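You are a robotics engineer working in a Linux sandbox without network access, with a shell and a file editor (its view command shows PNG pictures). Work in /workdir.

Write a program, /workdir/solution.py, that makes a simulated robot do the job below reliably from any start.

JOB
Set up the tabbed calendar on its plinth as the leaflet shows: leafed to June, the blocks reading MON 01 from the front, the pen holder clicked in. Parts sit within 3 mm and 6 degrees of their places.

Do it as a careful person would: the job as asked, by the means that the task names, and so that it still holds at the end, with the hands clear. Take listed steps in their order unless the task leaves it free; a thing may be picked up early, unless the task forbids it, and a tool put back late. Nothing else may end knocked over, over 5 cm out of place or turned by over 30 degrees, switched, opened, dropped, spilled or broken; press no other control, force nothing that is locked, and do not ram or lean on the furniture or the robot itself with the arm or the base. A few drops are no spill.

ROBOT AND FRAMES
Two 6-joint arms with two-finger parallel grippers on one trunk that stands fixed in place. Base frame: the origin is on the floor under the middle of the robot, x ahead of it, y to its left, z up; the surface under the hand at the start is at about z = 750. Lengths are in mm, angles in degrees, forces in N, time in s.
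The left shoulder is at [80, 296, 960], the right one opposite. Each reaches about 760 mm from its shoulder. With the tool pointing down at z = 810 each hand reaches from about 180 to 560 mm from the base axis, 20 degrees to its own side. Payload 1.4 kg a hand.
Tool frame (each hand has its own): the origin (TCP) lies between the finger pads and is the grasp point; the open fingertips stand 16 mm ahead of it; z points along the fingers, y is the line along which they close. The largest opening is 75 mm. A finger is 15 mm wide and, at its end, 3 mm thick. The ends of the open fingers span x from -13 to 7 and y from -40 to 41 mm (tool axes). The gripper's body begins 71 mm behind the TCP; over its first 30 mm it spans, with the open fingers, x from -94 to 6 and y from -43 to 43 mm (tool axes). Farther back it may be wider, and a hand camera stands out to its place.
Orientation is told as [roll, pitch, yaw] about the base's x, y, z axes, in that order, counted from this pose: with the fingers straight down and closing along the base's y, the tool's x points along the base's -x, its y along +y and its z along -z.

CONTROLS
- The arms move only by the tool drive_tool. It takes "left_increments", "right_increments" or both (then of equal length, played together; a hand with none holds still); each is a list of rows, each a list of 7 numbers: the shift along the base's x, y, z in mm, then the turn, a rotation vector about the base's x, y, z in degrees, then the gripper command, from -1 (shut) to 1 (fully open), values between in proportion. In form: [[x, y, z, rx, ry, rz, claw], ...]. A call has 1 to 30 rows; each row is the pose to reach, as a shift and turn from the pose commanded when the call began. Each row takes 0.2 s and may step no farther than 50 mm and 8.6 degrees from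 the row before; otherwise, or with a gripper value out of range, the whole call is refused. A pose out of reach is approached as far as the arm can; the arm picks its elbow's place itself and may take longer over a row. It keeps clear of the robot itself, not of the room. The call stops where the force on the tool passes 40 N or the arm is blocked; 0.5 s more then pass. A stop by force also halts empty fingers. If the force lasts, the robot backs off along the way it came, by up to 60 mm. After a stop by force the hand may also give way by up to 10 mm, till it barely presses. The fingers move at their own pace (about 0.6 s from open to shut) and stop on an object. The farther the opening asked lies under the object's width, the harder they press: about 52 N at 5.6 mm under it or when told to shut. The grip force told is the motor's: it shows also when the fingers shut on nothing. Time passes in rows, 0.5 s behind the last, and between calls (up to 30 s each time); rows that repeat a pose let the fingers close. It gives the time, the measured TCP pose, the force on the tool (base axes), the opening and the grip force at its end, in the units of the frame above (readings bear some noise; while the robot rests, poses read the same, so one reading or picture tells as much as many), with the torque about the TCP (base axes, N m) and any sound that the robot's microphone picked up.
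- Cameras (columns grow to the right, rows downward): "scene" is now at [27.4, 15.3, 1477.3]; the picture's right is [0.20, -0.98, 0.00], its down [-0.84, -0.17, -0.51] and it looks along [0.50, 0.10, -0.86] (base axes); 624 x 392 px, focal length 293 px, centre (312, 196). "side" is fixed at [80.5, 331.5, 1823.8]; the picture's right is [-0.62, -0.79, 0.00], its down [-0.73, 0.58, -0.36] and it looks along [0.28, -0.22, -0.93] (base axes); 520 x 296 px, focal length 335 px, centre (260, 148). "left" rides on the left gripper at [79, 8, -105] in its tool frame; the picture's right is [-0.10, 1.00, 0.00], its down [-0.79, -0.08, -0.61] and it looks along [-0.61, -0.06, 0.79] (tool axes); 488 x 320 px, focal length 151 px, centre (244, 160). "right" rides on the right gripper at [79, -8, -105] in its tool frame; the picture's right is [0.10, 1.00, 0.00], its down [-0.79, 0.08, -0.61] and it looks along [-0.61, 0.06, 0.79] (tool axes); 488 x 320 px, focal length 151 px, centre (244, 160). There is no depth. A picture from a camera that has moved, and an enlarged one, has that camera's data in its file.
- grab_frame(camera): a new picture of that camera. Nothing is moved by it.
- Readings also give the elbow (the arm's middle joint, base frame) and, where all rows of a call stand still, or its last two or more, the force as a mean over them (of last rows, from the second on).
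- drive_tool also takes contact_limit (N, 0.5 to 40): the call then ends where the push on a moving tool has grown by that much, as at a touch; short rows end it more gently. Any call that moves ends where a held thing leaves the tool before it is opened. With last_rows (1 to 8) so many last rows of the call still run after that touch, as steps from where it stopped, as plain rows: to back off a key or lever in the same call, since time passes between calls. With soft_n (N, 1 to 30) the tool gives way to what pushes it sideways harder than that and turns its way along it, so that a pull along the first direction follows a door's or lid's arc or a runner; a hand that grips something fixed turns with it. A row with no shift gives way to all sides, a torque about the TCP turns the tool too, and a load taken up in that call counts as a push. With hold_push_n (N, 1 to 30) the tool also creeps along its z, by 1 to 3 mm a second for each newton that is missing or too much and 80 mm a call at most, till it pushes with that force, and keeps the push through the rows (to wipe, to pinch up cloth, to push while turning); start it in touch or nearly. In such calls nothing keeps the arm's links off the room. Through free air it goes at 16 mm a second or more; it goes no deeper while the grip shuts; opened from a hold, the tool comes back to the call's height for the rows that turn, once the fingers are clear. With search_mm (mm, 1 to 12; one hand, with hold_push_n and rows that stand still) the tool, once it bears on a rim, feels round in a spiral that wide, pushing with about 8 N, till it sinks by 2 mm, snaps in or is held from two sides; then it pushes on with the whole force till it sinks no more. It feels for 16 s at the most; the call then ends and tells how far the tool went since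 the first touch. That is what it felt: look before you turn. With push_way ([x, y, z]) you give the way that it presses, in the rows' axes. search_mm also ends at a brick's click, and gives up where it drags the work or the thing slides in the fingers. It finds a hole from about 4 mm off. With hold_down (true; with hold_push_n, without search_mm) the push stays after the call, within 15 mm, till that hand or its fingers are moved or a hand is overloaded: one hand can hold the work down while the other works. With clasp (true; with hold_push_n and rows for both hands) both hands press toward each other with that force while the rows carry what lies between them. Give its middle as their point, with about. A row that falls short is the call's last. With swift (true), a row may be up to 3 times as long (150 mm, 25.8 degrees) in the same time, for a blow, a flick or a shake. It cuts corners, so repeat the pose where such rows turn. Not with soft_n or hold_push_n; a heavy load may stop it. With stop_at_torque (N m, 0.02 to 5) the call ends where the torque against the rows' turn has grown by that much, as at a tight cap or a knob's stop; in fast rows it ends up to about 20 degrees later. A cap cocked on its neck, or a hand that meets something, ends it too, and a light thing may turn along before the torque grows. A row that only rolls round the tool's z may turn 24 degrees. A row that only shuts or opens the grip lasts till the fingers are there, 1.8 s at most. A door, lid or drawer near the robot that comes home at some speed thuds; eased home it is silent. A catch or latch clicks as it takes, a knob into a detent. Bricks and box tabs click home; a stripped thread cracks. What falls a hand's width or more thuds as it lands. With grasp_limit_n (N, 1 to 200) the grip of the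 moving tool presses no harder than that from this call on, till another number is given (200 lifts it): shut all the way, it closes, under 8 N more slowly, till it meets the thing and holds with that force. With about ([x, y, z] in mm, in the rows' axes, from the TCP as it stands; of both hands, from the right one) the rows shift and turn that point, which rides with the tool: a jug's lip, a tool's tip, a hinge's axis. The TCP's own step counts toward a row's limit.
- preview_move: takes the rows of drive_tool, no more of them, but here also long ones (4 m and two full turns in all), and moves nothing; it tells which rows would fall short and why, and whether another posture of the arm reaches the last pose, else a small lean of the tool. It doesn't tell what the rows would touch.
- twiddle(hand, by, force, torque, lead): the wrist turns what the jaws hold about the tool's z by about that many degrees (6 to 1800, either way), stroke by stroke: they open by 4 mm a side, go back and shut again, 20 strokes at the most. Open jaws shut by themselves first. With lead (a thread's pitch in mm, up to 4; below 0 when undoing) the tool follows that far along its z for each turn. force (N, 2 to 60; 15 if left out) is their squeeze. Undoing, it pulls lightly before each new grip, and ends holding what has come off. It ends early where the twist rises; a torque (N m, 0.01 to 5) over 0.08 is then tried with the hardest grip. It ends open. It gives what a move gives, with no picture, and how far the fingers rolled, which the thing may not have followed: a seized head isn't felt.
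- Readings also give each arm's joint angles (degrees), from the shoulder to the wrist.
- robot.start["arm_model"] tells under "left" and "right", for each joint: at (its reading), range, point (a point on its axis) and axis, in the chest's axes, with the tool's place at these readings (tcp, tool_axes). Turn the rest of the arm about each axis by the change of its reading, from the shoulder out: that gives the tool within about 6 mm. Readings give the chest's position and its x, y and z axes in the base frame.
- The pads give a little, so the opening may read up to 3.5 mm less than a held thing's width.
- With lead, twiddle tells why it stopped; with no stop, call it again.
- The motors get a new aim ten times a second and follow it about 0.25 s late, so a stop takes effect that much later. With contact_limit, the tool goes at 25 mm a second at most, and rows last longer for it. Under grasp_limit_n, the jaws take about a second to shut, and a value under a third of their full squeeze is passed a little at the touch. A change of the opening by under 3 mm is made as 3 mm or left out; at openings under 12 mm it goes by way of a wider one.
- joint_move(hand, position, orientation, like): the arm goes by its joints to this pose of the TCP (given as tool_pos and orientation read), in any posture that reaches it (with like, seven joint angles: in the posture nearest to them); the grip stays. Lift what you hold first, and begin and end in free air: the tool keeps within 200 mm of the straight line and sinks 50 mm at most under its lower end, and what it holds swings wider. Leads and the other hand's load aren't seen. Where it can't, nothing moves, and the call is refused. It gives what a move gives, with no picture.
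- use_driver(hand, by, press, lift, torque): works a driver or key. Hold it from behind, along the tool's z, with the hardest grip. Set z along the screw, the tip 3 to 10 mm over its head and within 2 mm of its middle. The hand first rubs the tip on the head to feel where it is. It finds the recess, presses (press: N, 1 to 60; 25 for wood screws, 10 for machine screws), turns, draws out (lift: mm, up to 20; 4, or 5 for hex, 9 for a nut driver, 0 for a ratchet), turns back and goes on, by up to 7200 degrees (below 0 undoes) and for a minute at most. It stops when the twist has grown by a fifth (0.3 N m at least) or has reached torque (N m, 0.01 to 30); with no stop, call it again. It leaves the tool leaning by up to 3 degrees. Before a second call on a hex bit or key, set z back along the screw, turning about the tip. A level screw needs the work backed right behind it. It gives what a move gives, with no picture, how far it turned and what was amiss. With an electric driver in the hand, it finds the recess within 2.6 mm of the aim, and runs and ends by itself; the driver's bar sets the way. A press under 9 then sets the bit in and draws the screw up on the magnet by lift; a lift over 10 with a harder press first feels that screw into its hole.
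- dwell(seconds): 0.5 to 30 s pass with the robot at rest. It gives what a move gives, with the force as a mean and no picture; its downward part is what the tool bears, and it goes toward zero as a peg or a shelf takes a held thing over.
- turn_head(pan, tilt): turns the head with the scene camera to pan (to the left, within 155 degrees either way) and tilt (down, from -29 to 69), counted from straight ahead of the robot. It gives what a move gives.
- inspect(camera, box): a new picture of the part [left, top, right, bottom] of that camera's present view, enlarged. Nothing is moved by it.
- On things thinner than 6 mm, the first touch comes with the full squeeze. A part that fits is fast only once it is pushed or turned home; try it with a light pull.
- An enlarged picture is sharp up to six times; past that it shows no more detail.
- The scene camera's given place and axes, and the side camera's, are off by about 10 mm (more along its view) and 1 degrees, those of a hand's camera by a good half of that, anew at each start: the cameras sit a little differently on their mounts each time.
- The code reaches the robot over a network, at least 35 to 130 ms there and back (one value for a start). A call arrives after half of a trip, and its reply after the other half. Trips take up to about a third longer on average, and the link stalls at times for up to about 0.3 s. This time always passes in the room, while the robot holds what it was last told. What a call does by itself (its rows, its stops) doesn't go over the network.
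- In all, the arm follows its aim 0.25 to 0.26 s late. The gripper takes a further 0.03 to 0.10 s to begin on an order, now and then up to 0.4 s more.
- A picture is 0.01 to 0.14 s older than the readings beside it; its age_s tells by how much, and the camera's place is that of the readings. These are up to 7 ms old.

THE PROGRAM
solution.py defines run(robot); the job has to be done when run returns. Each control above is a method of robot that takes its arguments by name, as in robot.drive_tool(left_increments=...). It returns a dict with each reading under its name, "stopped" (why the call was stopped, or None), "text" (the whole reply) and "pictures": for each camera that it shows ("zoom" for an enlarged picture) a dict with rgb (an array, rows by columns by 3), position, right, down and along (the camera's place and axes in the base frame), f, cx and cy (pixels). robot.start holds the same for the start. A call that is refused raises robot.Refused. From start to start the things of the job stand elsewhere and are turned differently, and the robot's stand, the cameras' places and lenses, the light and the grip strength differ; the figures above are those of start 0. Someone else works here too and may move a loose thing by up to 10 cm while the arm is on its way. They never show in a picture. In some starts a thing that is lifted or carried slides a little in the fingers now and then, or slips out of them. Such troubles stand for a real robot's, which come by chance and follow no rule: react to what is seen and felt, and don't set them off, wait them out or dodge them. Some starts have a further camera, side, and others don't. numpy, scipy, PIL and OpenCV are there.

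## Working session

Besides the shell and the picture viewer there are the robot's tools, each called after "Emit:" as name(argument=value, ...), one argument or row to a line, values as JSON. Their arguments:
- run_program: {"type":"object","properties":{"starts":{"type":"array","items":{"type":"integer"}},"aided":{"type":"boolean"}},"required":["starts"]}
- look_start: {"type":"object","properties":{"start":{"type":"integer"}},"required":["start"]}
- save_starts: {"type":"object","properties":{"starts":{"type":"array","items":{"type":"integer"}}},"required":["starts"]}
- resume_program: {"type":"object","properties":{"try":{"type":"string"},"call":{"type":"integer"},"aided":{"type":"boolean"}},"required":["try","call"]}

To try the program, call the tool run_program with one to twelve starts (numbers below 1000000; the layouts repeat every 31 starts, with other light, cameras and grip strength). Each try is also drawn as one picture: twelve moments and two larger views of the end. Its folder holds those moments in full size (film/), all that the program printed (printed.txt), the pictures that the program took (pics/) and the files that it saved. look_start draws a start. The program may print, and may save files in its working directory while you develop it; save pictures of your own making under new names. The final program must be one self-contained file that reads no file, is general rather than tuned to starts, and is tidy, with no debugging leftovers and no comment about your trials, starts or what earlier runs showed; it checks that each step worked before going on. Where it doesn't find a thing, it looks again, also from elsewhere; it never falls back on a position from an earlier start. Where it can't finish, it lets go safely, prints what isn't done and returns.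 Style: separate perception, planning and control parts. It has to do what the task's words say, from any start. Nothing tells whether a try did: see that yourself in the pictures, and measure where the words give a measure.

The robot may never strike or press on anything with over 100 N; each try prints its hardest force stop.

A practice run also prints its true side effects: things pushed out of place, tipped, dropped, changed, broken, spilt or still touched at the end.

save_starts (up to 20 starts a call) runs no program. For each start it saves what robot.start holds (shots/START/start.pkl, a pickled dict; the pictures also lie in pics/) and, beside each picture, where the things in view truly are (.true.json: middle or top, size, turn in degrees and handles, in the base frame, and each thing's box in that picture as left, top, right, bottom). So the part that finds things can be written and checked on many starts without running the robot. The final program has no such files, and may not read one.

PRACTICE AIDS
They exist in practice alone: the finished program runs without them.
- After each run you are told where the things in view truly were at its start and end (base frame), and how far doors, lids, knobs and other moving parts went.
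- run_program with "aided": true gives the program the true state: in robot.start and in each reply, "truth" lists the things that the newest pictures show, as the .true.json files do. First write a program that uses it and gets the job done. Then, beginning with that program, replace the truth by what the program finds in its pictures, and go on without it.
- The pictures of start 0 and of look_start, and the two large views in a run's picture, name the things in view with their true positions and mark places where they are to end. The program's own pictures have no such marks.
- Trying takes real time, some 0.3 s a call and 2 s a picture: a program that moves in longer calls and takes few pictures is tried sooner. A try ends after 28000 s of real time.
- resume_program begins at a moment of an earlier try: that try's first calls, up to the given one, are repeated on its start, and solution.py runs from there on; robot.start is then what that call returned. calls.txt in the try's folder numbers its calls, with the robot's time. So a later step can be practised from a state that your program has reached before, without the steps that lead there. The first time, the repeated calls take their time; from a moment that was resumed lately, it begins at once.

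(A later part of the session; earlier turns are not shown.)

```bash
cd /workdir && cat src/survey.py src/cell.py src/room.py
```

```text
from cell import *
# ======================================================================
# Perception: finding the things on the desk
# ======================================================================
HEAD_TURNS = ((4, 56), (22, 52), (-14, 52))
DESK_REGION = box_corners([-490, -215, 0], [520, 235, 0])
TOPS = {"rack": PAD_TOP + 34, "plinth": PLINTH_TOP - 1, "pad": PAD_TOP}
STANDING_HEIGHTS = {"plinth": PLINTH_TOP, "calendar": 795.0, "rack": PAD_TOP, **dict.fromkeys(BLOCK_SIZES, PAD_TOP + 15)}


def desk_white(view):
    """The colour of the bare desk, which is the lightest large thing in view."""
    points = Patch.GRID[::2, ::2] + PAD_TOP * Z
    colours = view.colours(points)[view.shows(view.project(points))]
    low, high = np.percentile(colours.sum(1), (80, 96))
    return np.median(colours[(colours.sum(1) >= low) & (colours.sum(1) <= high)], 0)


def pad_white(view, pad):
    """The same colour, reckoned from that of the pad; None if too little of the pad shows."""
    points = transform(pad, [[x, y, 0] for x in range(-410, 420, 20) for y in range(-140, 150, 20)])
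    logs = np.log(view.colours(points)[view.shows(view.project(points))] + 1)
    if len(logs) < 20:
        return None
    commonest = logs[(cdist(logs, logs) < 0.15).sum(1).argmax()]
    red, blue, brightness = PATCHES["pad"].tone
    return np.exp(commonest - [red, 0, blue] + (red + blue) / 3 - brightness)


class Survey:
    """Keeps the layout up to date from what the cameras show."""

    def __init__(self, head, layout):
        self.head, self.layout = head, layout
        self.earlier, self.front, self.tabs, self.month = {}, None, None, 0

    # ---- the desk as a whole ----

    def level_head(self, seen, height):
        """Corrects the head's pose from a thing that lies level at this height. Gives that thing's pose."""
        level = turned_about(seen, turn(np.degrees(np.cross(seen[:3, 2], Z))), place_of(self.head.pose))
        level = slid_along_sight(level, self.head.pose, height - level[2, 3])
        self.head.pose = level @ inverse(seen) @ self.head.pose
        return level

    def find_desk(self):
        """Turns the head till it shows the desk pad and the plinth. Tells whether it does."""
        for pan, tilt in HEAD_TURNS:
            if self.find_pad(self.head.turn(pan, tilt)) and self.find("plinth", self.head):
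                self.level_on_plinth()
                return True
        return False

    def find_pad(self, view):
        """Levels the head's pose on the desk pad. Tells whether that was found."""
        spots = (spot @ pose(rz(180 * (spot[0, 1] < 0))) for spot in PATCHES["pad"].spots(view, PAD_TOP, desk_white(view), 2))
        for spot, reach in itertools.product(spots, (50, 110)):
            for guess in sweep_poses(view, PAD_EDGES, spot, reach, range(-16, 17, 4))[:2]:
                fit = locate(view, PAD_EDGES, guess, (15, 15, 15, 1.2, 1.2, 1.5), 0.75)
                pad = self.head.sight(PAD_EDGES, fit.frame, (5, 5, 5, 1, 1, 1), 0.75) if fit.support > 0.8 else None
                if pad is not None:
                    self.layout.note_pad(self.level_head(pad, PAD_TOP))
                    return True
        return False

    def level_on_plinth(self):
        """Corrects the head's pose once more: the plinth's many edges tell more than the pad's outline."""
        seen = self.head.sight(EDGES["plinth"], self.layout["plinth"], (6, 6, 6, 0.7, 0.7, 2), 0.65)
        if seen is not None and tilt_of(seen) < 1:
            self.layout.note("plinth", self.level_head(seen, PLINTH_TOP))

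    def blockers(self, name, camera, point=None, besides=None):
        """The corners of the things that may hide one at this point, or anywhere on the desk, from a camera."""
        bases = {self.layout.bases.get(name), "riser" if name == "calendar" else None}
        others = {"calendar", "riser", "rack", *SEATS} - {name, besides} - bases
        eye = place_of(camera.pose)
        return [corners for corners in self.layout.corners(*others) if point is None or name in ("plinth", "rack")
                or length(corners.mean(0) - eye) < length(point - eye)]

    def view_of(self, camera, name, model, guess, doubt):
        return camera.look_for(model, guess, doubt, self.blockers(name, camera, place_of(guess)))

    def on_desk(self, points):
        local = transform(inverse(self.layout["pad"]), points)[..., :2]
        return ((local > DESK_REGION[0, :2] + 25) & (local < DESK_REGION[-1, :2] - 25)).all(-1)

    def desk_view(self, camera):
        return camera.look(transform(self.layout["pad"], DESK_REGION), 0)

    def resting_at(self, view, pixel, name, stance):
        """The pose of a loose part in this stance whose middle shows at this pixel."""
        height = transform(stance, EDGES[name].middle)[2]
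        for base, top in TOPS.items():
            foot = offset(*view.on_level(pixel, top + height) - height * Z)
            if base in ("pad", self.layout.base_under(foot)):
                return foot @ stance

    def spots(self, camera, name):
        """Poses near which a thing may be, going by its colour."""
        patch, view = PATCHES[name], self.desk_view(camera)
        for corners in self.blockers(name, camera) + self.layout.corners("leaflet"):
            view.hide(corners, 0)
        white = pad_white(view, self.layout["pad"])
        for spot in () if white is None else patch.spots(view, STANDING_HEIGHTS[name], white, 4, self.on_desk):
            pixel = view.project(transform(spot, -patch.middle))
            yield self.resting_at(view, pixel, name, STANCES[name][0]) if name in BLOCK_SIZES else spot

    def remember_desk(self, name):
        """Keeps a view of the desk from before a loose part is first taken."""
        if name not in self.earlier:
            self.earlier[name] = self.desk_view(self.head)
            for corners in self.layout.corners(name):
                self.earlier[name].hide(corners, 0)

    def changes(self, name):
        """Poses near which a loose part may be, going by what has changed since then."""
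        view = self.desk_view(self.head)
        frames = [self.resting_at(view, pixel, name, STANCES[name][0]) for pixel in changed_places(view, self.earlier[name])]
        return [frame for frame in frames if self.on_desk(transform(frame, EDGES[name].middle))][:4]

    def candidates(self, camera, name, guess, doubt, rough):
        """A view of where a loose part may be, and the poses to try: near a rough guess, the best ones of each stance."""
        size, count = PART_SIZES[name].max(), 20 if name in ROD_SIZES else 10
        view = self.view_of(camera, name, EDGES[name], guess, doubt + rough * size / 4)
        if not rough:
            return view, [guess]
        pixel, reach = view.project(transform(guess, EDGES[name].middle)), 11 + size / 6
        starts = [self.resting_at(view, pixel, name, stance) for stance in STANCES[name]]
        yaws = np.arange(0, 90 if np.ptp(PART_SIZES[name]) == 0 else 180, 7.5)
        return view, [sweep_poses(view, model, frame, reach / 3, (-3, 0, 3))[0] for start in starts for model in LOOSE_EDGES[name]
                      for frame in sweep_poses(view, model, start, reach, yaws, count)[:2]]

    # ---- one thing near a guess ----

    def sight_large(self, camera, name, guess, rough):
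        """The pose of the plinth, the lying calendar or the rack, or None. A rough guess is a spot of its colour."""
        doubt = camera.doubt_at(place_of(guess)) + [5, 5, 0, 0, 0, 3]
        guesses = [guess @ pose(rz(way)) @ offset(*-PATCHES[name].middle) for way in (0, 180)] if rough else [guess]
        for guess in sorted(guesses, key=lambda each: -each[:3, 0] @ self.layout["pad"][:3, 0]):
            view = self.view_of(camera, name, EDGES[name], guess, doubt + 6 * rough)
            guess = sweep_poses(view, EDGES[name], guess, 25, range(-12, 13, 3))[0] if rough else guess
            fit = locate(view, EDGES[name], guess, doubt, 0.55)
            if fit.support > 0.5 and fit.weakest > 0.3 and fit.count > 16:
                return fit.frame if name == "calendar" else levelled(fit.frame, STANDING_HEIGHTS[name])
        return None

    def sight_block(self, camera, name, guess, rough=False):
        """A block's pose, or None. One that fits badly as it was thought to lie may lean on something."""
        doubt = camera.doubt_at(place_of(guess)) + [2, 2, 0.3, 3, 3, 4]
        floor = PLINTH_TOP + 1.5 if self.layout.base_under(guess) == "plinth" else 0
        view, guesses = self.candidates(camera, name, guess, doubt, rough)
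        best, most = None, 0.0
        for leaning in (False, True):
            for each in guesses if most < 0.9 else ():
                fit, reading = locate_block(view, name, each, doubt + leaning * np.array([0, 0, 1, 5, 5, 1]), floor)
                worth = fit.support + reading / 3 - 0.1 * leaning
                if worth > most and fit.count > 12 and fit.support > (0.55 if reading > CLEAR_READING else 0.7 + 0.1 * rough):
                    best, most = fit.frame, worth
        return best

    def sight_base(self, camera, base):
        """The pose of the rack or the plinth as this camera sees it, or None."""
        guess = self.layout[base]
        model = FINE_PLINTH_EDGES if base == "plinth" else EDGES[base]
        return camera.sight(model, guess, camera.doubt_at(place_of(guess)), 0.5, self.blockers(base, camera))

    def sight_socketed(self, camera, name, base, frame):
        """The pose of the holder or the pen in the rack or on the plinth, which has this pose; or None."""
        place, sunk, play = SOCKETS[name, base]
        guess = frame @ place
        return camera.sight(EDGES[name].above(guess, guess[2, 3] + sunk), guess, play, 0.5)

    def sight_rod(self, camera, name, guess, rough=False):
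        """The pose of the holder or the pen where it is in no hole, or None."""
        doubt = 2 * camera.doubt_at(place_of(guess)) + [2, 2, 0, 1, 1, 3]
        view, guesses = self.candidates(camera, name, guess, doubt, rough)
        fit = max((locate(view, *LOOSE_EDGES[name], each, doubt) for each in guesses), key=lambda each: each.count * each.support ** 2)
        return fit.frame if fit.count > 16 and fit.support > 0.45 + 0.15 * rough else None

    # ---- one thing, wherever it is ----

    def guesses(self, camera, name):
        """Poses at which to look for a thing, each with whether it is a rough one."""
        if name in self.layout.poses and (name not in ROD_SIZES or name in self.layout.bases and not self.layout.socket_of(name)):
            yield self.layout[name], False
        if name in self.earlier and camera is self.head:
            yield from ((guess, True) for guess in self.changes(name))
        if name in PATCHES:
            yield from ((guess, True) for guess in self.spots(camera, name))

    def find(self, name, camera):
        """Looks for a thing where it was, then all over the desk. Tells whether it was found."""
        if name in ROD_SIZES and self.find_socketed(name, camera):
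            return True
        sight = self.sight_block if name in BLOCK_SIZES else self.sight_rod if name in ROD_SIZES else self.sight_large
        for guess, rough in self.guesses(camera, name):
            frame = sight(camera, name, guess, rough)
            if frame is not None:
                near_by = camera is not self.head and name in BLOCK_SIZES and self.layout.base_under(frame) == "plinth"
                self.layout.note(name, self.seated_pose(camera, name, frame) if near_by else frame)
                return True
        return False

    def seated_pose(self, camera, name, frame):
        """A block's pose on the plinth, freed of the errors of the hand that saw it."""
        seen = self.sight_base(camera, "plinth")
        if seen is None:
            return frame
        seated = slid_along_sight(frame, camera.pose, SEATS[name][2, 3] - (inverse(seen) @ frame)[2, 3])
        return self.layout["plinth"] @ inverse(seen) @ seated

    def find_socketed(self, name, camera):
        for base in sorted(("rack", "plinth"), key=lambda each: each != self.layout.bases.get(name, "rack")):
            if camera is self.head:
                seen = self.layout[base] if self.find(base, camera) else None
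            else:
                seen = self.sight_base(camera, base) if base in self.layout.poses else None
            frame = None if seen is None else self.sight_socketed(camera, name, base, seen)
            if frame is not None:
                self.layout.note(name, self.layout[base] @ inverse(seen) @ frame)
                return True
        return False

    def sight_part(self, camera, name):
        """A small part's pose as a hand sees it from near by, or None."""
        base = self.layout.socket_of(name)
        if base is None:
            return (self.sight_block if name in BLOCK_SIZES else self.sight_rod)(camera, name, self.layout[name])
        seen = self.sight_base(camera, base)
        if seen is not None and (name, base) == ("holder", "plinth"):
            return seen @ self.layout.on_plinth(name)
        return None if seen is None else self.sight_socketed(camera, name, base, seen)

    def sight_plinth_past(self, camera, name, held, guess, doubt):
        """The plinth's pose as a hand sees it past the part that it holds in this pose, or None."""
        model, besides = (PLINTH_WITH_HOLDER, "holder") if name == "pen" else (FINE_PLINTH_EDGES, None)
        hidden = [transform(held, box_corners(*SHAPES[name][-1])), *self.blockers("plinth", camera, besides=besides)]
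        return camera.sight(model, guess, doubt, 0.5, hidden, fewest=9)

    # ---- the calendar ----

    def learn_print(self):
        """Takes down the print on the lying calendar, by which it is then known from any side."""
        view = self.head.look(transform(self.layout["calendar"], box_corners(*CALENDAR_BOX)), 12)
        frame = locate(view, EDGES["calendar"], self.layout["calendar"], (4, 4, 2, 1, 1, 2), 0.55).frame
        self.front = printed_calendar(view, frame, 0)
        self.tabs, self.month = self.front.prints[:12], 0

    def watch_calendar(self, camera, calendar):
        """The pose of the carried calendar in the plinth's frame as a hand sees the two, or None; and its spread."""
        plinth = self.layout["plinth"]
        view = camera.look(np.r_[transform(plinth, PLINTH_CORNERS), transform(calendar, TENT_CORNERS)], 14)
        front = locate(view, self.front, calendar, (8, 8, 8, 2, 2, 2), 0.6)
        spread = spread_of(view, front.frame)
        view.hide(transform(front.frame, TENT_CORNERS))
        base = locate(view, EDGES["plinth"], plinth, camera.doubt_at(place_of(plinth)))
        return (inverse(base.frame) @ front.frame if front.support > 0.5 and base.support > 0.55 else None), spread

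    def inspect_calendar(self):
        """Measures the standing calendar and its plinth, and reads the month off the first tab in front.

        Tells whether both were seen.
        """
        plinth, calendar = self.layout["plinth"], self.layout["calendar"]
        view = self.head.look(np.r_[transform(plinth, PLINTH_CORNERS), transform(calendar, TENT_CORNERS)], 10)
        model = calendar_edges(JUNE)
        model.prints = self.tabs[JUNE:]
        front = locate(view, model, calendar, (6, 6, 2, 2, 2, 3)).frame
        in_front = [month for month in range(12) if tab_shows(view, self.tabs, front, month)]
        if len(in_front) <= 3:
            return False
        if in_front[0] != self.month:
            self.month, self.front = in_front[0], printed_calendar(view, front, in_front[0])
        for corners in [transform(front, TENT_CORNERS), *self.layout.corners(*SEATS)]:
            view.hide(corners)
        base = locate(view, EDGES["plinth"], plinth, (5, 5, 0.3, 0.1, 0.1, 2))
        if base.support > 0.5:
            self.layout.note("plinth", levelled(base.frame, PLINTH_TOP))
            if in_grooves(inverse(self.layout["plinth"]) @ front):
                front = slid_along_sight(front, self.head.pose, PLINTH_TOP - RECESS_DEPTH - transform(front, [0, FOOT, -3])[2])
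            self.layout.note("calendar", front)
        return base.support > 0.5
from plans import *
# ======================================================================
# Control: the robot at its desk
# ======================================================================


class Trouble(Exception):
    """A step did not work."""


def need(condition, what):
    if not condition:
        raise Trouble(what)


class Arm(Pilot):
    """A hand with its camera and its planner."""

    def __init__(self, link, name, room):
        hand = Hand(link, name)
        super().__init__(hand, HandCamera(hand), room)
        self.name, self.side = name, 1 if name == "left" else -1
        self.rest = pose(TOOL_DOWN, [250, self.side * 490, 1010])
        self.calibrated, self.width = False, 0.0

    def park(self):
        """Takes the hand out of the head's view; what it carries keeps its attitude."""
        if len(self.load):
            places = itertools.product((400, 340, 460), self.side * np.array([420, 340, 260]), (1020, 980))
            return self.go(self.best(pose(self.hand.pose, place) for place in places), pace=0.6)
        return self.parked or self.go(self.rest)

    @property
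    def parked(self):
        return length(difference(self.rest, self.hand.pose)) < 25

    def sight(self, model, guess, least, slack=0.0, hidden=()):
        """As Camera.sight, for a part that may have moved by slack (mm)."""
        doubt = self.hand.doubt_at(place_of(guess)) + slack * np.array([1, 1, 0.3, 0.1, 0.1, 0.4])
        return self.camera.sight(model, guess, doubt, least, hidden)

    def close_in(self, grip, before, within=1.0):
        """Comes to rest exactly on the pose before a grip, then goes straight on to the grip."""
        hand = self.hand
        need(hand.glide(before, pace=0.6), f"the {self.name} hand was held up")
        hand.settle(before, within=np.multiply(within, FINE), tries=4)
        need(hand.glide(grip, pace=0.3), f"the {self.name} hand was held up")
        hand.settle(grip, within=np.multiply(1.5 * within, FINE), tries=2)

    def holds(self, width, leeway=2.5):
        return abs(self.hand.opening - width) < leeway

    def carry(self, balls):
        self.load, self.width = balls, self.hand.opening

    @property
    def carries(self):
        """Whether what the hand took is still between its fingers."""
        return len(self.load) > 0 and self.holds(self.width)

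    def back_off(self):
        """Frees a hand that carries nothing from whatever it touches."""
        hand = self.hand
        if not self.carries and not self.parked:
            self.let_go(hand.opening + 14 if hand.claw == -1 and hand.opening > 1.5 else hand.opening)
        self.load = self.load if self.carries else self.load[:0]

    def put_down(self, spots):
        """Lets go of the load just over the spot where it can be brought lowest."""
        for height, spot in itertools.product(range(10, 260, 10), spots):
            goal = pose(self.hand.pose, spot + height * Z)
            if self.merit([goal], spare=1, gap=1) > 0 and self.go(goal, pace=0.5):
                return self.let_go(self.hand.opening + 25)

    def let_go(self, opening, back=50.0):
        self.hand.relax()
        self.hand.open_to(opening)
        self.load = self.load[:0]
        self.hand.glide(self.hand.pose @ offset(z=-back), pace=0.5)

    def telling_pose(self, target):
        """Of some free poses that show the target, the one that tells most about the joints' offsets."""
        options = []
        for _ in range(60):
            yaw, pitch, roll = self.chance.uniform([-15, 10, -85], [85, 55, 85]) * [-self.side, -1, 1]
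            goal = self.camera.aimed(rz(yaw) @ ry(pitch) @ rz(roll) @ TOOL_DOWN, target, self.chance.uniform(260, 320))
            if self.merit([goal], spare=14, gap=55) >= 1:
                spread = self.hand.spread_at(self.hand.joints_for(goal), place_of(goal))
                travel = np.abs(self.hand.joints_for(goal) - self.hand.joints).max()
                options.append((np.linalg.slogdet(spread)[1] - travel / 250, goal))
        return max(options, key=lambda option: option[0])[1] if options else None

    def calibrate(self, plinth, hidden=()):
        """Learns the camera's mount and the joints' offsets by looking at the plinth from several sides."""
        self.hand.forget_offsets()
        measured, looks = self.camera.measure_mount(), 0
        for _ in range(10):
            goal = self.telling_pose(place_of(plinth))
            if goal is not None and self.go(goal):
                measured = measured or self.camera.measure_mount()
                seen = self.sight(EDGES["plinth"], plinth, 0.65, hidden=hidden)
                if measured and seen is not None:
                    self.hand.learn_offsets(seen, plinth)
                    looks += 1
            if looks == 5:
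                break
        need(looks >= 3, f"the {self.name} hand could not see the plinth")
from eyes import *
# ======================================================================
# Planning: what stands in the way, and routes round it
# ======================================================================
FINGER_SECTIONS = ((15, -10, 3), (6, -18, 4), (-3, -25, 6), (-14, -32, 8), (-25, -39, 12),
                   (-36, -47, 17), (-48, -62, 22))


def surface_balls(low, high, spacing):
    """Points on the faces of a box, as balls without a radius."""
    low, high = np.array(low, float), np.array(high, float)
    axes = [np.linspace(a, b, int(np.ceil((b - a) / spacing)) + 1) for a, b in zip(low, high)]
    points = np.array(list(itertools.product(*axes)))
    points = points[((points == low) | (points == high)).any(1)]
    return np.c_[points, np.zeros(len(points))]


def rod_balls(a, b, radius, count):
    return np.c_[np.linspace(a, b, count), np.full(count, radius)]


def moved_balls(frame, balls):
    return np.c_[transform(frame, balls[:, :3]), balls[:, 3]]


def gap_between(some, others):
    return (cdist(some[:, :3], others[:, :3]) - some[:, 3:] - others[:, 3]).min()


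FINGER_BALLS = np.concatenate([surface_balls([low, 0, z], [5, thick, z], 14) for z, low, thick in FINGER_SECTIONS])
PALM_BALLS = np.r_[surface_balls([-94, -43, -101], [6, 43, -60], 15),
                   rod_balls([-44, 0, -110], [-44, 0, -190], 31, 5)]


class Room:
    """Named groups of boxes that an arm has to keep clear of."""

    def __init__(self):
        self.groups = {}

    def add(self, name, frame, *boxes):
        self.groups.setdefault(name, []).extend(
            (frame @ offset(*np.add(low, high) / 2), np.subtract(high, low) / 2) for low, high in boxes)

    def put(self, name, frame, *boxes):
        self.remove(name)
        self.add(name, frame, *boxes)

    def remove(self, *names):
        for name in names:
            self.groups.pop(name, None)

    def gaps(self, balls, ignore=()):
        """For each group, how near these balls (x, y, z, radius) come to it."""
        gaps = {}
        for name, boxes in self.groups.items():
            for frame, half in boxes if name not in ignore else ():
                beyond = np.abs((balls[:, :3] - frame[:3, 3]) @ frame[:3, :3]) - half
                apart = np.sqrt(np.square(np.maximum(beyond, 0)).sum(1)) + np.minimum(beyond.max(1), 0)
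                gaps[name] = min(gaps.get(name, np.inf), (apart - balls[:, 3]).min())
        return gaps


TRUNK = Room()
TRUNK.put("robot", np.eye(4), ([-200, -433, 791], [188, 433, 855]), ([-100, -50, 0], [50, 50, 1600]),
          ([7, 247, 850], [113, 353, 1003]), ([7, -353, 850], [113, -247, 1003]))


class Pilot:
    """Plans one arm's moves so that it, and what it holds, keep clear of the room and the other arm."""

    def __init__(self, hand, camera, room):
        self.hand, self.camera, self.room = hand, camera, room
        self.other = None
        self.load = np.zeros((0, 4))
        self.chance = np.random.default_rng(0)

    def tool_balls(self, opening):
        eye = place_of(self.camera.mount)
        finger = FINGER_BALLS + [0, opening / 2, 0, 0]
        return np.r_[self.load, finger, finger * [1, -1, 1, 1], PALM_BALLS,
                     rod_balls([-15, 0, -125], eye, 9, 8), [[*eye, 19]] * 3]

    def arm_balls(self, joints):
        """The tool's pose, and balls that cover the arm down to its wrist."""
        tool, points, axes = self.hand.chain.links(joints + self.hand.offsets[:6])
        elbow, wrist, heel = points[2], points[3], transform(tool, [-44, 0, -166])
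        outward = unit(points[4] - heel)
        balls = np.r_[rod_balls(points[1], elbow, 45, 5), rod_balls(elbow, wrist, 44, 7),
                      rod_balls(wrist, wrist + 70 * outward, 36, 3), rod_balls(heel, heel + 72 * outward, 34, 4)]
        shift = self.hand.offsets[6:]
        return shifted(tool, shift), balls + [*shift, 0]

    def gaps(self, joints, opening=None, ignore=()):
        tool, arm = self.arm_balls(joints)
        fingers = self.tool_balls(self.hand.opening if opening is None else opening)
        balls = np.r_[moved_balls(tool, fingers), arm[5:]]
        gaps = self.room.gaps(balls, ignore)
        gaps.update(TRUNK.gaps(moved_balls(self.hand.chain.forward(joints) @ inverse(tool), balls)))
        gaps["upper arm"] = gap_between(arm[:5], balls[:len(fingers)]) - 8
        if "other arm" not in ignore:
            gaps["other arm"] = gap_between(self.other.balls(), balls[::-3]) - 10
        return gaps

    def balls(self):
        """A rough cover of the whole arm as it stands."""
        tool, arm = self.arm_balls(self.hand.joints)
        return np.r_[arm, moved_balls(tool, self.tool_balls(self.hand.opening)[::-4])]

    def clearance(self, joints, opening=None, ignore=()):
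        return min(self.gaps(joints, opening, ignore).values())

    def merit(self, poses, opening=None, ignore=(), spare=12.0, gap=15.0):
        """How well the arm can take these poses: 1 with all the joint range and room asked for, under 0 if not."""
        joints, worst = None, 1.0
        for goal in poses:
            joints = self.hand.joints_for(goal, joints)
            if joints is None:
                return -9.0
            worst = min(worst, (self.hand.chain.room(joints) - 3) / spare,
                        (self.clearance(joints, opening, ignore) - 2) / gap)
            if worst < 0:
                break
        return worst

    def best(self, options, poses_of=lambda goal: [goal], **terms):
        """The first of the options with full merit, else the one with the most; None if none will do."""
        chosen, most = None, 0.0
        for option in options:
            merit = self.merit(poses_of(option), **terms)
            if merit > most:
                chosen, most = option, merit
            if most >= 1:
                break
        return chosen

    def viewpoint(self, target, eyes):
        """A free pose with the camera at one of these places, and the target just clear of the fingers."""
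        options = []
        for eye in eyes:
            cameras = [pose(axes_from(target - eye, 0.01 * X - Z) @ rz(roll) @ rx(-26), eye) for roll in range(0, 360, 15)]
            options += sorted((camera @ inverse(self.camera.mount) for camera in cameras), key=self.hand.room_at)[:-7:-1]
        return self.best(options, spare=15, gap=28)

    def stretch_is_clear(self, start, end, needs, ignore):
        """Whether a straight joint move keeps a gap that grows from what is needed at its ends."""
        count = int(np.abs(end - start).max() / 3) + 2
        for share in sorted(np.linspace(0, 1, count + 1)[1:-1], key=lambda each: abs(each - 0.5)):
            need = min(needs[0] + 2 * share * count, needs[1] + 2 * (1 - share) * count, 22)
            if self.clearance(start + (end - start) * share, ignore=ignore) < need:
                return False
        return True

    def route(self, goal, ignore=()):
        """Joint angles to pass through on a free way to this pose, or None."""
        start = self.hand.joints
        end = self.hand.joints_for(goal, start)
        if end is None:
            return None
        first, last = (min(self.clearance(joints, ignore=ignore), 22) - 4 for joints in (start, end))
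        if self.stretch_is_clear(start, end, (first, last), ignore):
            return [end]
        for stops in self.detours(start, end):
            knots, needs = [start, *stops, end], [first] + [22] * len(stops) + [last]
            if all(self.clearance(stop, ignore=ignore) > 22 for stop in stops) \
                    and all(self.stretch_is_clear(*knots[k:k + 2], needs[k:k + 2], ignore) for k in range(len(stops) + 1)):
                return knots[1:]
        return None

    def detours(self, start, end):
        """Lists of stops between two postures, the shorter ways first."""
        chain = self.hand.chain
        for size in np.linspace(0.2, 1.2, 11):
            for count in (1, 2) * 12:
                stops = []
                for share in [self.chance.uniform(0.1, 1)] if count == 1 else [0.1, self.chance.uniform(0.85, 1)]:
                    joints = start + (end - start) * share
                    tool = chain.forward(joints)
                    away = size * (self.chance.normal([-50, 0, 140], 60) - 60 * tool[:3, 2])
                    stops.append(chain.within_range(chain.solve(shifted(tool, away), joints)[0], 6))
                yield stops

    def go(self, goal, pace=1.0, ignore=()):
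        """Takes the hand to this pose through free air. Tells whether it got there."""
        stops = None if goal is None else self.route(goal, ignore)
        return stops is not None and self.hand.follow(self.hand.path_over(stops, pace))
```

```bash
cd /workdir && cat src/arms.py; cat dev/wrap.py; cat rs; cat tr; cat sd
```

```text
from parts import *
# ======================================================================
# Control: kinematics, and a hand that makes up for friction and offsets
# ======================================================================
ROW_MM, ROW_DEGREES = 44.0, 7.6
FULL_OPENING = 75.0
FINE = (0.7, 0.7, 1.0, 1.0, 1.0, 0.7)


class Chain:
    """The kinematics of one arm."""

    MOVING = [0, 1, 3, 4, 5, 6]
    STRAIGHT_ELBOW = 26.0

    def __init__(self, model, chest):
        self.rest = np.array(model["at"])[self.MOVING]
        self.low, self.high = np.array(model["range"])[self.MOVING].T
        self.points = transform(chest, np.array(model["point"])[self.MOVING])
        self.axes = unit(np.array(model["axis"])[self.MOVING] @ chest[:3, :3].T)
        self.tool = chest @ pose(nearest_rotation(np.array(model["tool_axes"]).T), model["tcp"])
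        self.skews = np.cross(np.eye(3), self.axes[:, None])
        self.squares = self.skews @ self.skews

    def links(self, joints):
        """The tool's pose, and a point on each joint's axis with that axis."""
        angles = np.radians(joints - self.rest)[:, None, None]
        turns = np.eye(3) + np.sin(angles) * self.skews + (1 - np.cos(angles)) * self.squares
        rotation, shift, points, axes = np.eye(3), np.zeros(3), np.zeros((6, 3)), np.zeros((6, 3))
        for k in range(6):
            points[k], axes[k] = rotation @ self.points[k] + shift, rotation @ self.axes[k]
            rotation = rotation @ turns[k]
            shift = points[k] - rotation @ self.points[k]
        return pose(rotation, shift) @ self.tool, points, axes

    def forward(self, joints):
        return self.links(joints)[0]

    def jacobian(self, joints, point):
        """How a point that rides on the tool shifts and turns for a degree of each joint."""
        _, points, axes = self.links(joints)
        return np.r_[np.radians(np.cross(axes, point - points)).T, axes.T]

    def solve(self, goal, seed):
        """The joint angles nearest to this pose, and by how many mm they miss it."""
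        joints = np.array(seed, float)
        for _ in range(30):
            tool, points, axes = self.links(joints)
            miss = difference(goal, tool) * [1, 1, 1, 3, 3, 3]
            if length(miss) < 0.02:
                break
            slope = np.r_[np.radians(np.cross(axes, tool[:3, 3] - points)).T, 3 * axes.T]
            step = np.linalg.solve(slope.T @ slope + 0.02 * np.eye(6), slope.T @ miss)
            moved = np.clip(joints + step * min(1, 25 / np.abs(step).max()), self.low, self.high)
            if length(moved - joints) < 0.002:
                break
            joints = moved
        return joints, length(miss)

    def room(self, joints):
        """Degrees to the nearest end of a joint's range, or to an elbow too straight to be steered well."""
        return float(min(*(joints - self.low), *(self.high - joints), joints[2] - self.STRAIGHT_ELBOW))

    def within_range(self, joints, spare):
        low = np.where(np.arange(6) == 2, self.STRAIGHT_ELBOW, self.low)
        return np.clip(joints, low + spare, self.high - spare)

    def telling_part(self, joints, change):
        """A change of the joints without the part that hardly moves the tool."""
        slope = self.jacobian(joints, place_of(self.forward(joints))) * np.repeat([1, 4], 3)[:, None]
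        return np.linalg.solve(slope.T @ slope + 2 * np.eye(6), slope.T @ slope @ change)


class Link:
    """The robot, its newest readings, and all that it has heard."""

    def __init__(self, robot):
        self.robot = robot
        self.readings, self.sounds = dict(robot.start), ""

    def call(self, control, **arguments):
        reply = getattr(self.robot, control)(**arguments)
        self.readings.update(reply)
        self.sounds += str(reply.get("heard", ""))
        return reply

    def picture(self, camera, box=None):
        if box is None:
            return self.call("grab_frame", camera=camera)["pictures"][camera]
        return self.call("inspect", camera=camera, box=[int(edge) for edge in box])["pictures"]["zoom"]


class Hand:
    """One arm. Poses are true ones: the motors' readings corrected by the offsets learnt so far."""

    DEAD_BAND = np.array([0.33, 0.75, 0.6, 0.45, 0.45, 0.55])
    RIPPLE = np.array([0.07, 0.15, 0.15, 0.14, 0.14, 0.15])
    STIFFNESS = np.array([80.0, 80, 80, 10, 10, 10])
    POSE_NOISE = np.array([1.5, 1.5, 1.5, 0.3, 0.3, 0.3])
    OFFSET_DOUBT = np.array([1.2, 0.7, 0.8, 3.5, 2.5, 3.5, 18, 14, 8])

    def __init__(self, link, name):
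        self.link, self.name = link, name
        readings = link.readings
        chest = pose(nearest_rotation(np.array(readings["chest axes"]).T), readings["chest position"])
        self.chain = Chain(readings["arm_model"][name], chest)
        self.aim = self.motor_pose()
        self.claw = float(np.clip(2 * self.opening / FULL_OPENING - 1, -1, 1))
        self.leads = np.array([-self.DEAD_BAND, self.DEAD_BAND])
        self.forget_offsets()
        self.halted = None

    def forget_offsets(self):
        self.offsets, self.offset_spread = np.zeros(9), np.diag(self.OFFSET_DOUBT ** 2)

    def reading(self, key):
        return np.array(self.link.readings[f"{self.name}_{key}"], float)

    @property
    def opening(self):
        return float(self.reading("gripper_width"))

    def motor_pose(self):
        rotation = Rotation.from_euler("xyz", self.reading("orientation"), degrees=True).as_matrix()
        return pose(rotation @ TOOL_DOWN, self.reading("tool_pos"))

    @property
    def joints(self):
        return self.chain.solve(self.motor_pose(), self.reading("joint angles")[Chain.MOVING])[0]

    def pose_at(self, joints):
        return shifted(self.chain.forward(joints + self.offsets[:6]), self.offsets[6:])

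    @property
    def pose(self):
        return self.pose_at(self.joints)

    def joints_for(self, goal, seed=None):
        """The motor angles for a true pose, or None if it is out of reach."""
        goal = shifted(goal, -self.offsets[6:])
        for start in (seed, self.chain.rest):
            if start is not None:
                joints, miss = self.chain.solve(goal, start)
                if miss < 0.5:
                    return joints - self.offsets[:6]
        return None

    def room_at(self, goal):
        joints = self.joints_for(goal)
        return -90.0 if joints is None else self.chain.room(joints)

    def offset_slope(self, joints, point):
        return np.c_[self.chain.jacobian(joints, point - self.offsets[6:]), np.eye(6, 3)]

    def spread_at(self, joints, point):
        """The covariance of the pose of a point that rides on the tool."""
        slope = self.offset_slope(joints, point)
        return slope @ self.offset_spread @ slope.T + np.diag(np.square(self.POSE_NOISE))

    def doubt_at(self, point):
        """How far off a thing at this point may seem to the hand: three shifts and three turns."""
        return np.sqrt(np.diag(self.spread_at(self.joints, point))) + np.repeat([2.5, 0.7], 3)

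    def learn_offsets(self, seen, known):
        """Corrects the offsets from the pose at which a part with a known pose was seen."""
        joints, tool = self.joints, self.pose
        slope = self.offset_slope(joints, place_of(tool))
        gain = self.offset_spread @ slope.T @ np.linalg.inv(self.spread_at(joints, place_of(tool)))
        self.offsets += gain @ difference(known @ inverse(seen) @ tool, tool)
        self.offset_spread -= gain @ slope @ self.offset_spread

    def send(self, aims, **options):
        """Drives the motors through these poses. Tells whether the last one was commanded."""
        rows, self.halted = [], None
        for aim in aims:
            before = rows[-1] if rows else self.aim
            step = difference(aim, before)
            count = int(max(length(step[:3]) / 49, length(step[3:]) / 8.4)) + 1
            rows += [nudged(before, step * (k + 1) / count) for k in range(count)]
        for first in range(0, len(rows), 18):
            part = rows[first:first + 18]
            increments = [[*map(float, difference(row, self.aim)), self.claw] for row in part]
            reply = self.link.call("drive_tool", **{f"{self.name}_increments": increments}, **options)
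            self.halted = reply["stopped"] or next((key for key in reply if "out of reach" in key), None)
            self.aim = self.motor_pose() if self.halted else part[-1]
            if self.halted and not reply["stopped"]:
                self.stay()
            if self.halted:
                return False
        return True

    def stay(self):
        """Makes the measured pose the commanded one, which is not known once a row has fallen short."""
        with contextlib.suppress(self.link.robot.Refused):
            self.link.call("joint_move", hand=self.name, position=self.reading("tool_pos").tolist(),
                           orientation=self.reading("orientation").tolist(), like=self.reading("joint angles").tolist())

    def follow(self, path, learn=True, **options):
        """Takes the joints along a path, each commanded ahead by the lead that its friction needs."""
        at, aims = self.joints, []
        for joints in path:
            way = np.clip((joints - at) / 0.08, -1, 1)
            lead = self.leads.mean(0) + way * (self.leads[1] - self.leads[0]) / 2
            aims.append(self.chain.forward(np.clip(joints + lead, self.chain.low + 0.3, self.chain.high - 0.3)))
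            at = joints
        done = self.send(aims, **options)
        if done and learn:
            miss = np.clip(self.chain.telling_part(at, at - self.joints) * np.abs(way), -4, 4)
            own = np.clip(miss, -0.3, 0.3)
            self.leads += miss - own + 0.2 * own
            self.leads[(way > 0).astype(int), np.arange(6)] += 0.35 * own
            half = np.clip((self.leads[1] - self.leads[0]) / 2, 0.5 * self.DEAD_BAND, 1.8 * self.DEAD_BAND)
            self.leads = self.leads.mean(0) + [-half, half]
        return done

    def path_through(self, poses, pace=1.0):
        """Joint angles along straight lines through these poses, or None if one is out of reach."""
        path, before = [self.joints], self.pose
        for goal in poses:
            step = difference(goal, before)
            count = int(max(length(step[:3]) / ROW_MM, length(step[3:]) / ROW_DEGREES) / pace) + 1
            for k in range(count):
                path.append(self.joints_for(nudged(before, step * (k + 1) / count), path[-1]))
                if path[-1] is None:
                    return None
            before = goal
        return path[1:]

    def path_over(self, stops, pace=1.0):
        """Joint angles along straight lines in joint space, eased at the ends of each."""
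        path = [self.joints]
        for end in stops:
            start = path[-1]
            knots = [self.chain.forward(joints) for joints in np.linspace(start, end, 9)]
            steps = np.array([difference(b, a) for a, b in zip(knots, knots[1:])])
            rows = 8 * max(np.linalg.norm(steps[:, :3], axis=1).max() / ROW_MM,
                           np.linalg.norm(steps[:, 3:], axis=1).max() / ROW_DEGREES) / pace
            speeds = np.r_[0.5, np.ones(int(rows)), 0.5]
            path += [start + (end - start) * share for share in np.cumsum(speeds) / speeds.sum()]
        return path[1:]

    def glide(self, *poses, pace=1.0, **options):
        path = self.path_through(poses, pace)
        return path is not None and self.follow(path, **options)

    def swing(self, goal, pace=1.0, **options):
        end = self.joints_for(goal, self.joints)
        return end is not None and self.follow(self.path_over([end], pace), **options)

    def settle(self, goal, point=None, within=FINE, tries=7):
        """Brings a point of the tool frame to its place, moving only the joints that help.

        within gives the error to put up with: three shifts and three turns, in the base axes.
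        """
        carried = offset(*(FINGERTIP if point is None else point))
        weights = 1 / np.array(within, float)
        for attempt in range(tries + 1):
            joints = self.joints
            at = self.pose_at(joints) @ carried
            miss = difference(goal @ carried, at) * weights
            if np.abs(miss).max() < 1 or attempt == tries:
                break
            if np.abs(miss).max() > 8:
                moved = self.glide(goal, pace=0.4)
            else:
                slope = self.chain.jacobian(joints, place_of(at) - self.offsets[6:]) * weights[:, None]
                moved = self.follow([joints + self.steadiest_step(slope, miss)])
            if not moved:
                return False
        return bool(np.abs(miss).max() < 2)

    def steadiest_step(self, slope, miss):
        """The joint step that leaves the least error, given that each joint moved adds its ripple."""
        ripple = (slope ** 2).sum(0) * self.RIPPLE ** 2
        options = []
        for used in list(itertools.product((0.0, 1.0), repeat=6))[1:]:
            part = slope * used
            step = np.linalg.solve(part.T @ part + 0.01 * np.eye(6), part.T @ miss)
            options.append((length(miss - part @ step) ** 2 + ripple @ used, step))
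        return min(options, key=lambda option: option[0])[1]

    def lean(self, shift, rows=1):
        """Commands the hand that much farther, so that it presses on what it touches."""
        return self.send([shifted(self.aim, np.multiply(shift, (k + 1) / rows)) for k in range(rows)])

    def creep(self, goal, way, reach):
        """Takes the fingertips along way, through this pose and without overshooting, as far as reach. Gives how far they came."""
        def short(frame):
            return reach - way @ transform(frame, FINGERTIP)

        self.glide(shifted(goal, (short(goal) - 2.5) * way), pace=0.1, learn=False)
        for _ in range(8):
            if short(self.pose) < 0.3 or not self.lean(min(0.7 * short(self.pose), 1.5) * way):
                break
        return reach - short(self.pose)

    def press(self, goal, force, rows=1):
        """Takes each joint past a pose by as much as it gives under this force (N) on the TCP."""
        joints = self.joints_for(goal, self.joints)
        if joints is None:
            return False
        slope = self.chain.jacobian(joints, place_of(self.chain.forward(joints)))[:3]
        give = np.degrees(np.degrees(slope.T @ force) / 1000 / self.STIFFNESS)
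        return self.follow(np.linspace(self.joints, joints + give, rows + 1)[1:], learn=False)

    def relax(self):
        """Commands the hand to where it is, so that it does not spring away when it lets go."""
        self.leads = np.array([-self.DEAD_BAND, self.DEAD_BAND])
        return self.send([self.motor_pose()])

    def open_to(self, opening, **options):
        self.claw = float(np.clip(2 * opening / FULL_OPENING - 1, -1, 1))
        return self.send([self.aim], **options)
import sys; sys.path.insert(0,'/workdir/dev')
from lab3 import *
#!/bin/bash
# rs RUN CALL [RUN CALL ...] : make solution.py resume from the state whose clock matches; no args: plain dev wrapper
cp /workdir/dev/wrap.py /workdir/solution.py
if [ -n "$1" ]; then l=""; while [ -n "$1" ]; do l="$l'/workdir/runs/$1/state_$2.pkl',"; shift 2; done
echo "def run(robot): resume(robot,min([$l],key=lambda p:abs(pickle.load(open(p,'rb')).link.readings['clock']-robot.start['clock'])))" >> /workdir/solution.py; fi
exit 0
#!/bin/bash
# tr RUN from to
awk -v a=$2 -v b=$3 '{ if ($1 ~ /^[0-9]+$/) { if ($1>b) exit; p=($1>=a) } if (p) print }' /workdir/runs/$1/trace.txt | sed -E 's#/send2##; s/ +/ /g; s/\[ /[/g' | cut -c1-170
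#!/bin/bash
for x in $(ls -d /workdir/runs/$1*); do echo "== $(basename $x)"; grep -E '^## (at|move|TROUBLE|DROPPED)|HALT' $x/log.txt | awk '{a[NR]=$0} END{for(i=1;i<=NR;i++){ if (a[i+1]~/DROPPED/||a[i+2]~/DROPPED/||a[i-1]~/DROPPED/) continue; print a[i]}}' | sed -E 's/ +/ /g; s/^## //; s/\[ /[/g; s/ t [0-9.]+ .*//; s/\. / /g; s/\.\]/]/g; s/DROPPED ([a-z]+) .* call/D \1/; s/^(at|move) [a-z]+/ \1/' | uniq -w 45 | cut -c1-150| awk '/^ move/{printf " |%s",$0;next}{printf "\n%s",$0}' | tail -n +2; echo; grep '^## ' $x/log.txt | grep -E 'cale\[' | tail -1 | sed -E 's/.* t [0-9.]+ /END /; s/ +/ /g; s/\[ /[/g'; done
```

```bash
cd /workdir && ls runs/092_start107 | head -60; grep -n "Trouble\|trouble" runs/092_start107/printed.txt | head -20
```

```text
calls.txt
dbg_015_sight_block_weekday.jpg
dbg_016_sight_block_weekday.jpg
dbg_017_sight_block_weekday.jpg
dbg_018_sight_block_weekday.jpg
dbg_070_trouble_left.jpg
dbg_071_trouble_right.jpg
dbg_072_trouble_head.jpg
dbg_075_trouble_right.jpg
dbg_076_trouble_head.jpg
dbg_077_sight_large_plinth.jpg
dbg_078_sight_large_plinth.jpg
dbg_079_sight_large_plinth.jpg
dbg_080_sight_large_plinth.jpg
dbg_081_sight_large_plinth.jpg
dbg_082_sight_large_plinth.jpg
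dbg_083_sight_large_plinth.jpg
dbg_084_sight_large_plinth.jpg
dbg_085_sight_large_plinth.jpg
dbg_086_sight_large_plinth.jpg
dbg_087_sight_large_plinth.jpg
dbg_088_sight_large_plinth.jpg
dbg_089_sight_large_plinth.jpg
dbg_090_sight_large_plinth.jpg
dbg_092_sight_large_plinth.jpg
dbg_093_sight_large_plinth.jpg
dbg_094_sight_large_plinth.jpg
dbg_097_trouble_right.jpg
dbg_098_trouble_head.jpg
dbg_099_sight_large_plinth.jpg
dbg_100_sight_large_plinth.jpg
dbg_101_sight_large_plinth.jpg
dbg_102_sight_large_plinth.jpg
dbg_103_sight_large_plinth.jpg
dbg_104_sight_large_plinth.jpg
dbg_105_sight_large_plinth.jpg
dbg_106_sight_large_plinth.jpg
dbg_107_sight_large_plinth.jpg
dbg_108_sight_large_plinth.jpg
dbg_109_sight_large_plinth.jpg
dbg_111_sight_large_plinth.jpg
dbg_112_sight_large_plinth.jpg
dbg_113_sight_large_plinth.jpg
dbg_114_sight_large_plinth.jpg
dbg_115_sight_large_plinth.jpg
dbg_116_sight_large_plinth.jpg
dbg_117_sight_large_plinth.jpg
dbg_120_trouble_right.jpg
dbg_121_trouble_head.jpg
dbg_122_sight_large_plinth.jpg
dbg_123_sight_large_plinth.jpg
dbg_124_sight_large_plinth.jpg
dbg_125_sight_large_plinth.jpg
dbg_126_sight_large_plinth.jpg
dbg_127_sight_large_plinth.jpg
dbg_128_sight_large_plinth.jpg
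dbg_129_sight_large_plinth.jpg
dbg_130_sight_large_plinth.jpg
dbg_131_sight_large_plinth.jpg
dbg_132_sight_large_plinth.jpg
1:Trouble: the calendar's back board has swung in.
2:Trouble: there is no way for the calendar.
3:Trouble: there is no way for the calendar.
4:Trouble: there is no way for the calendar.
5:Trouble: there is no way for the calendar.
```

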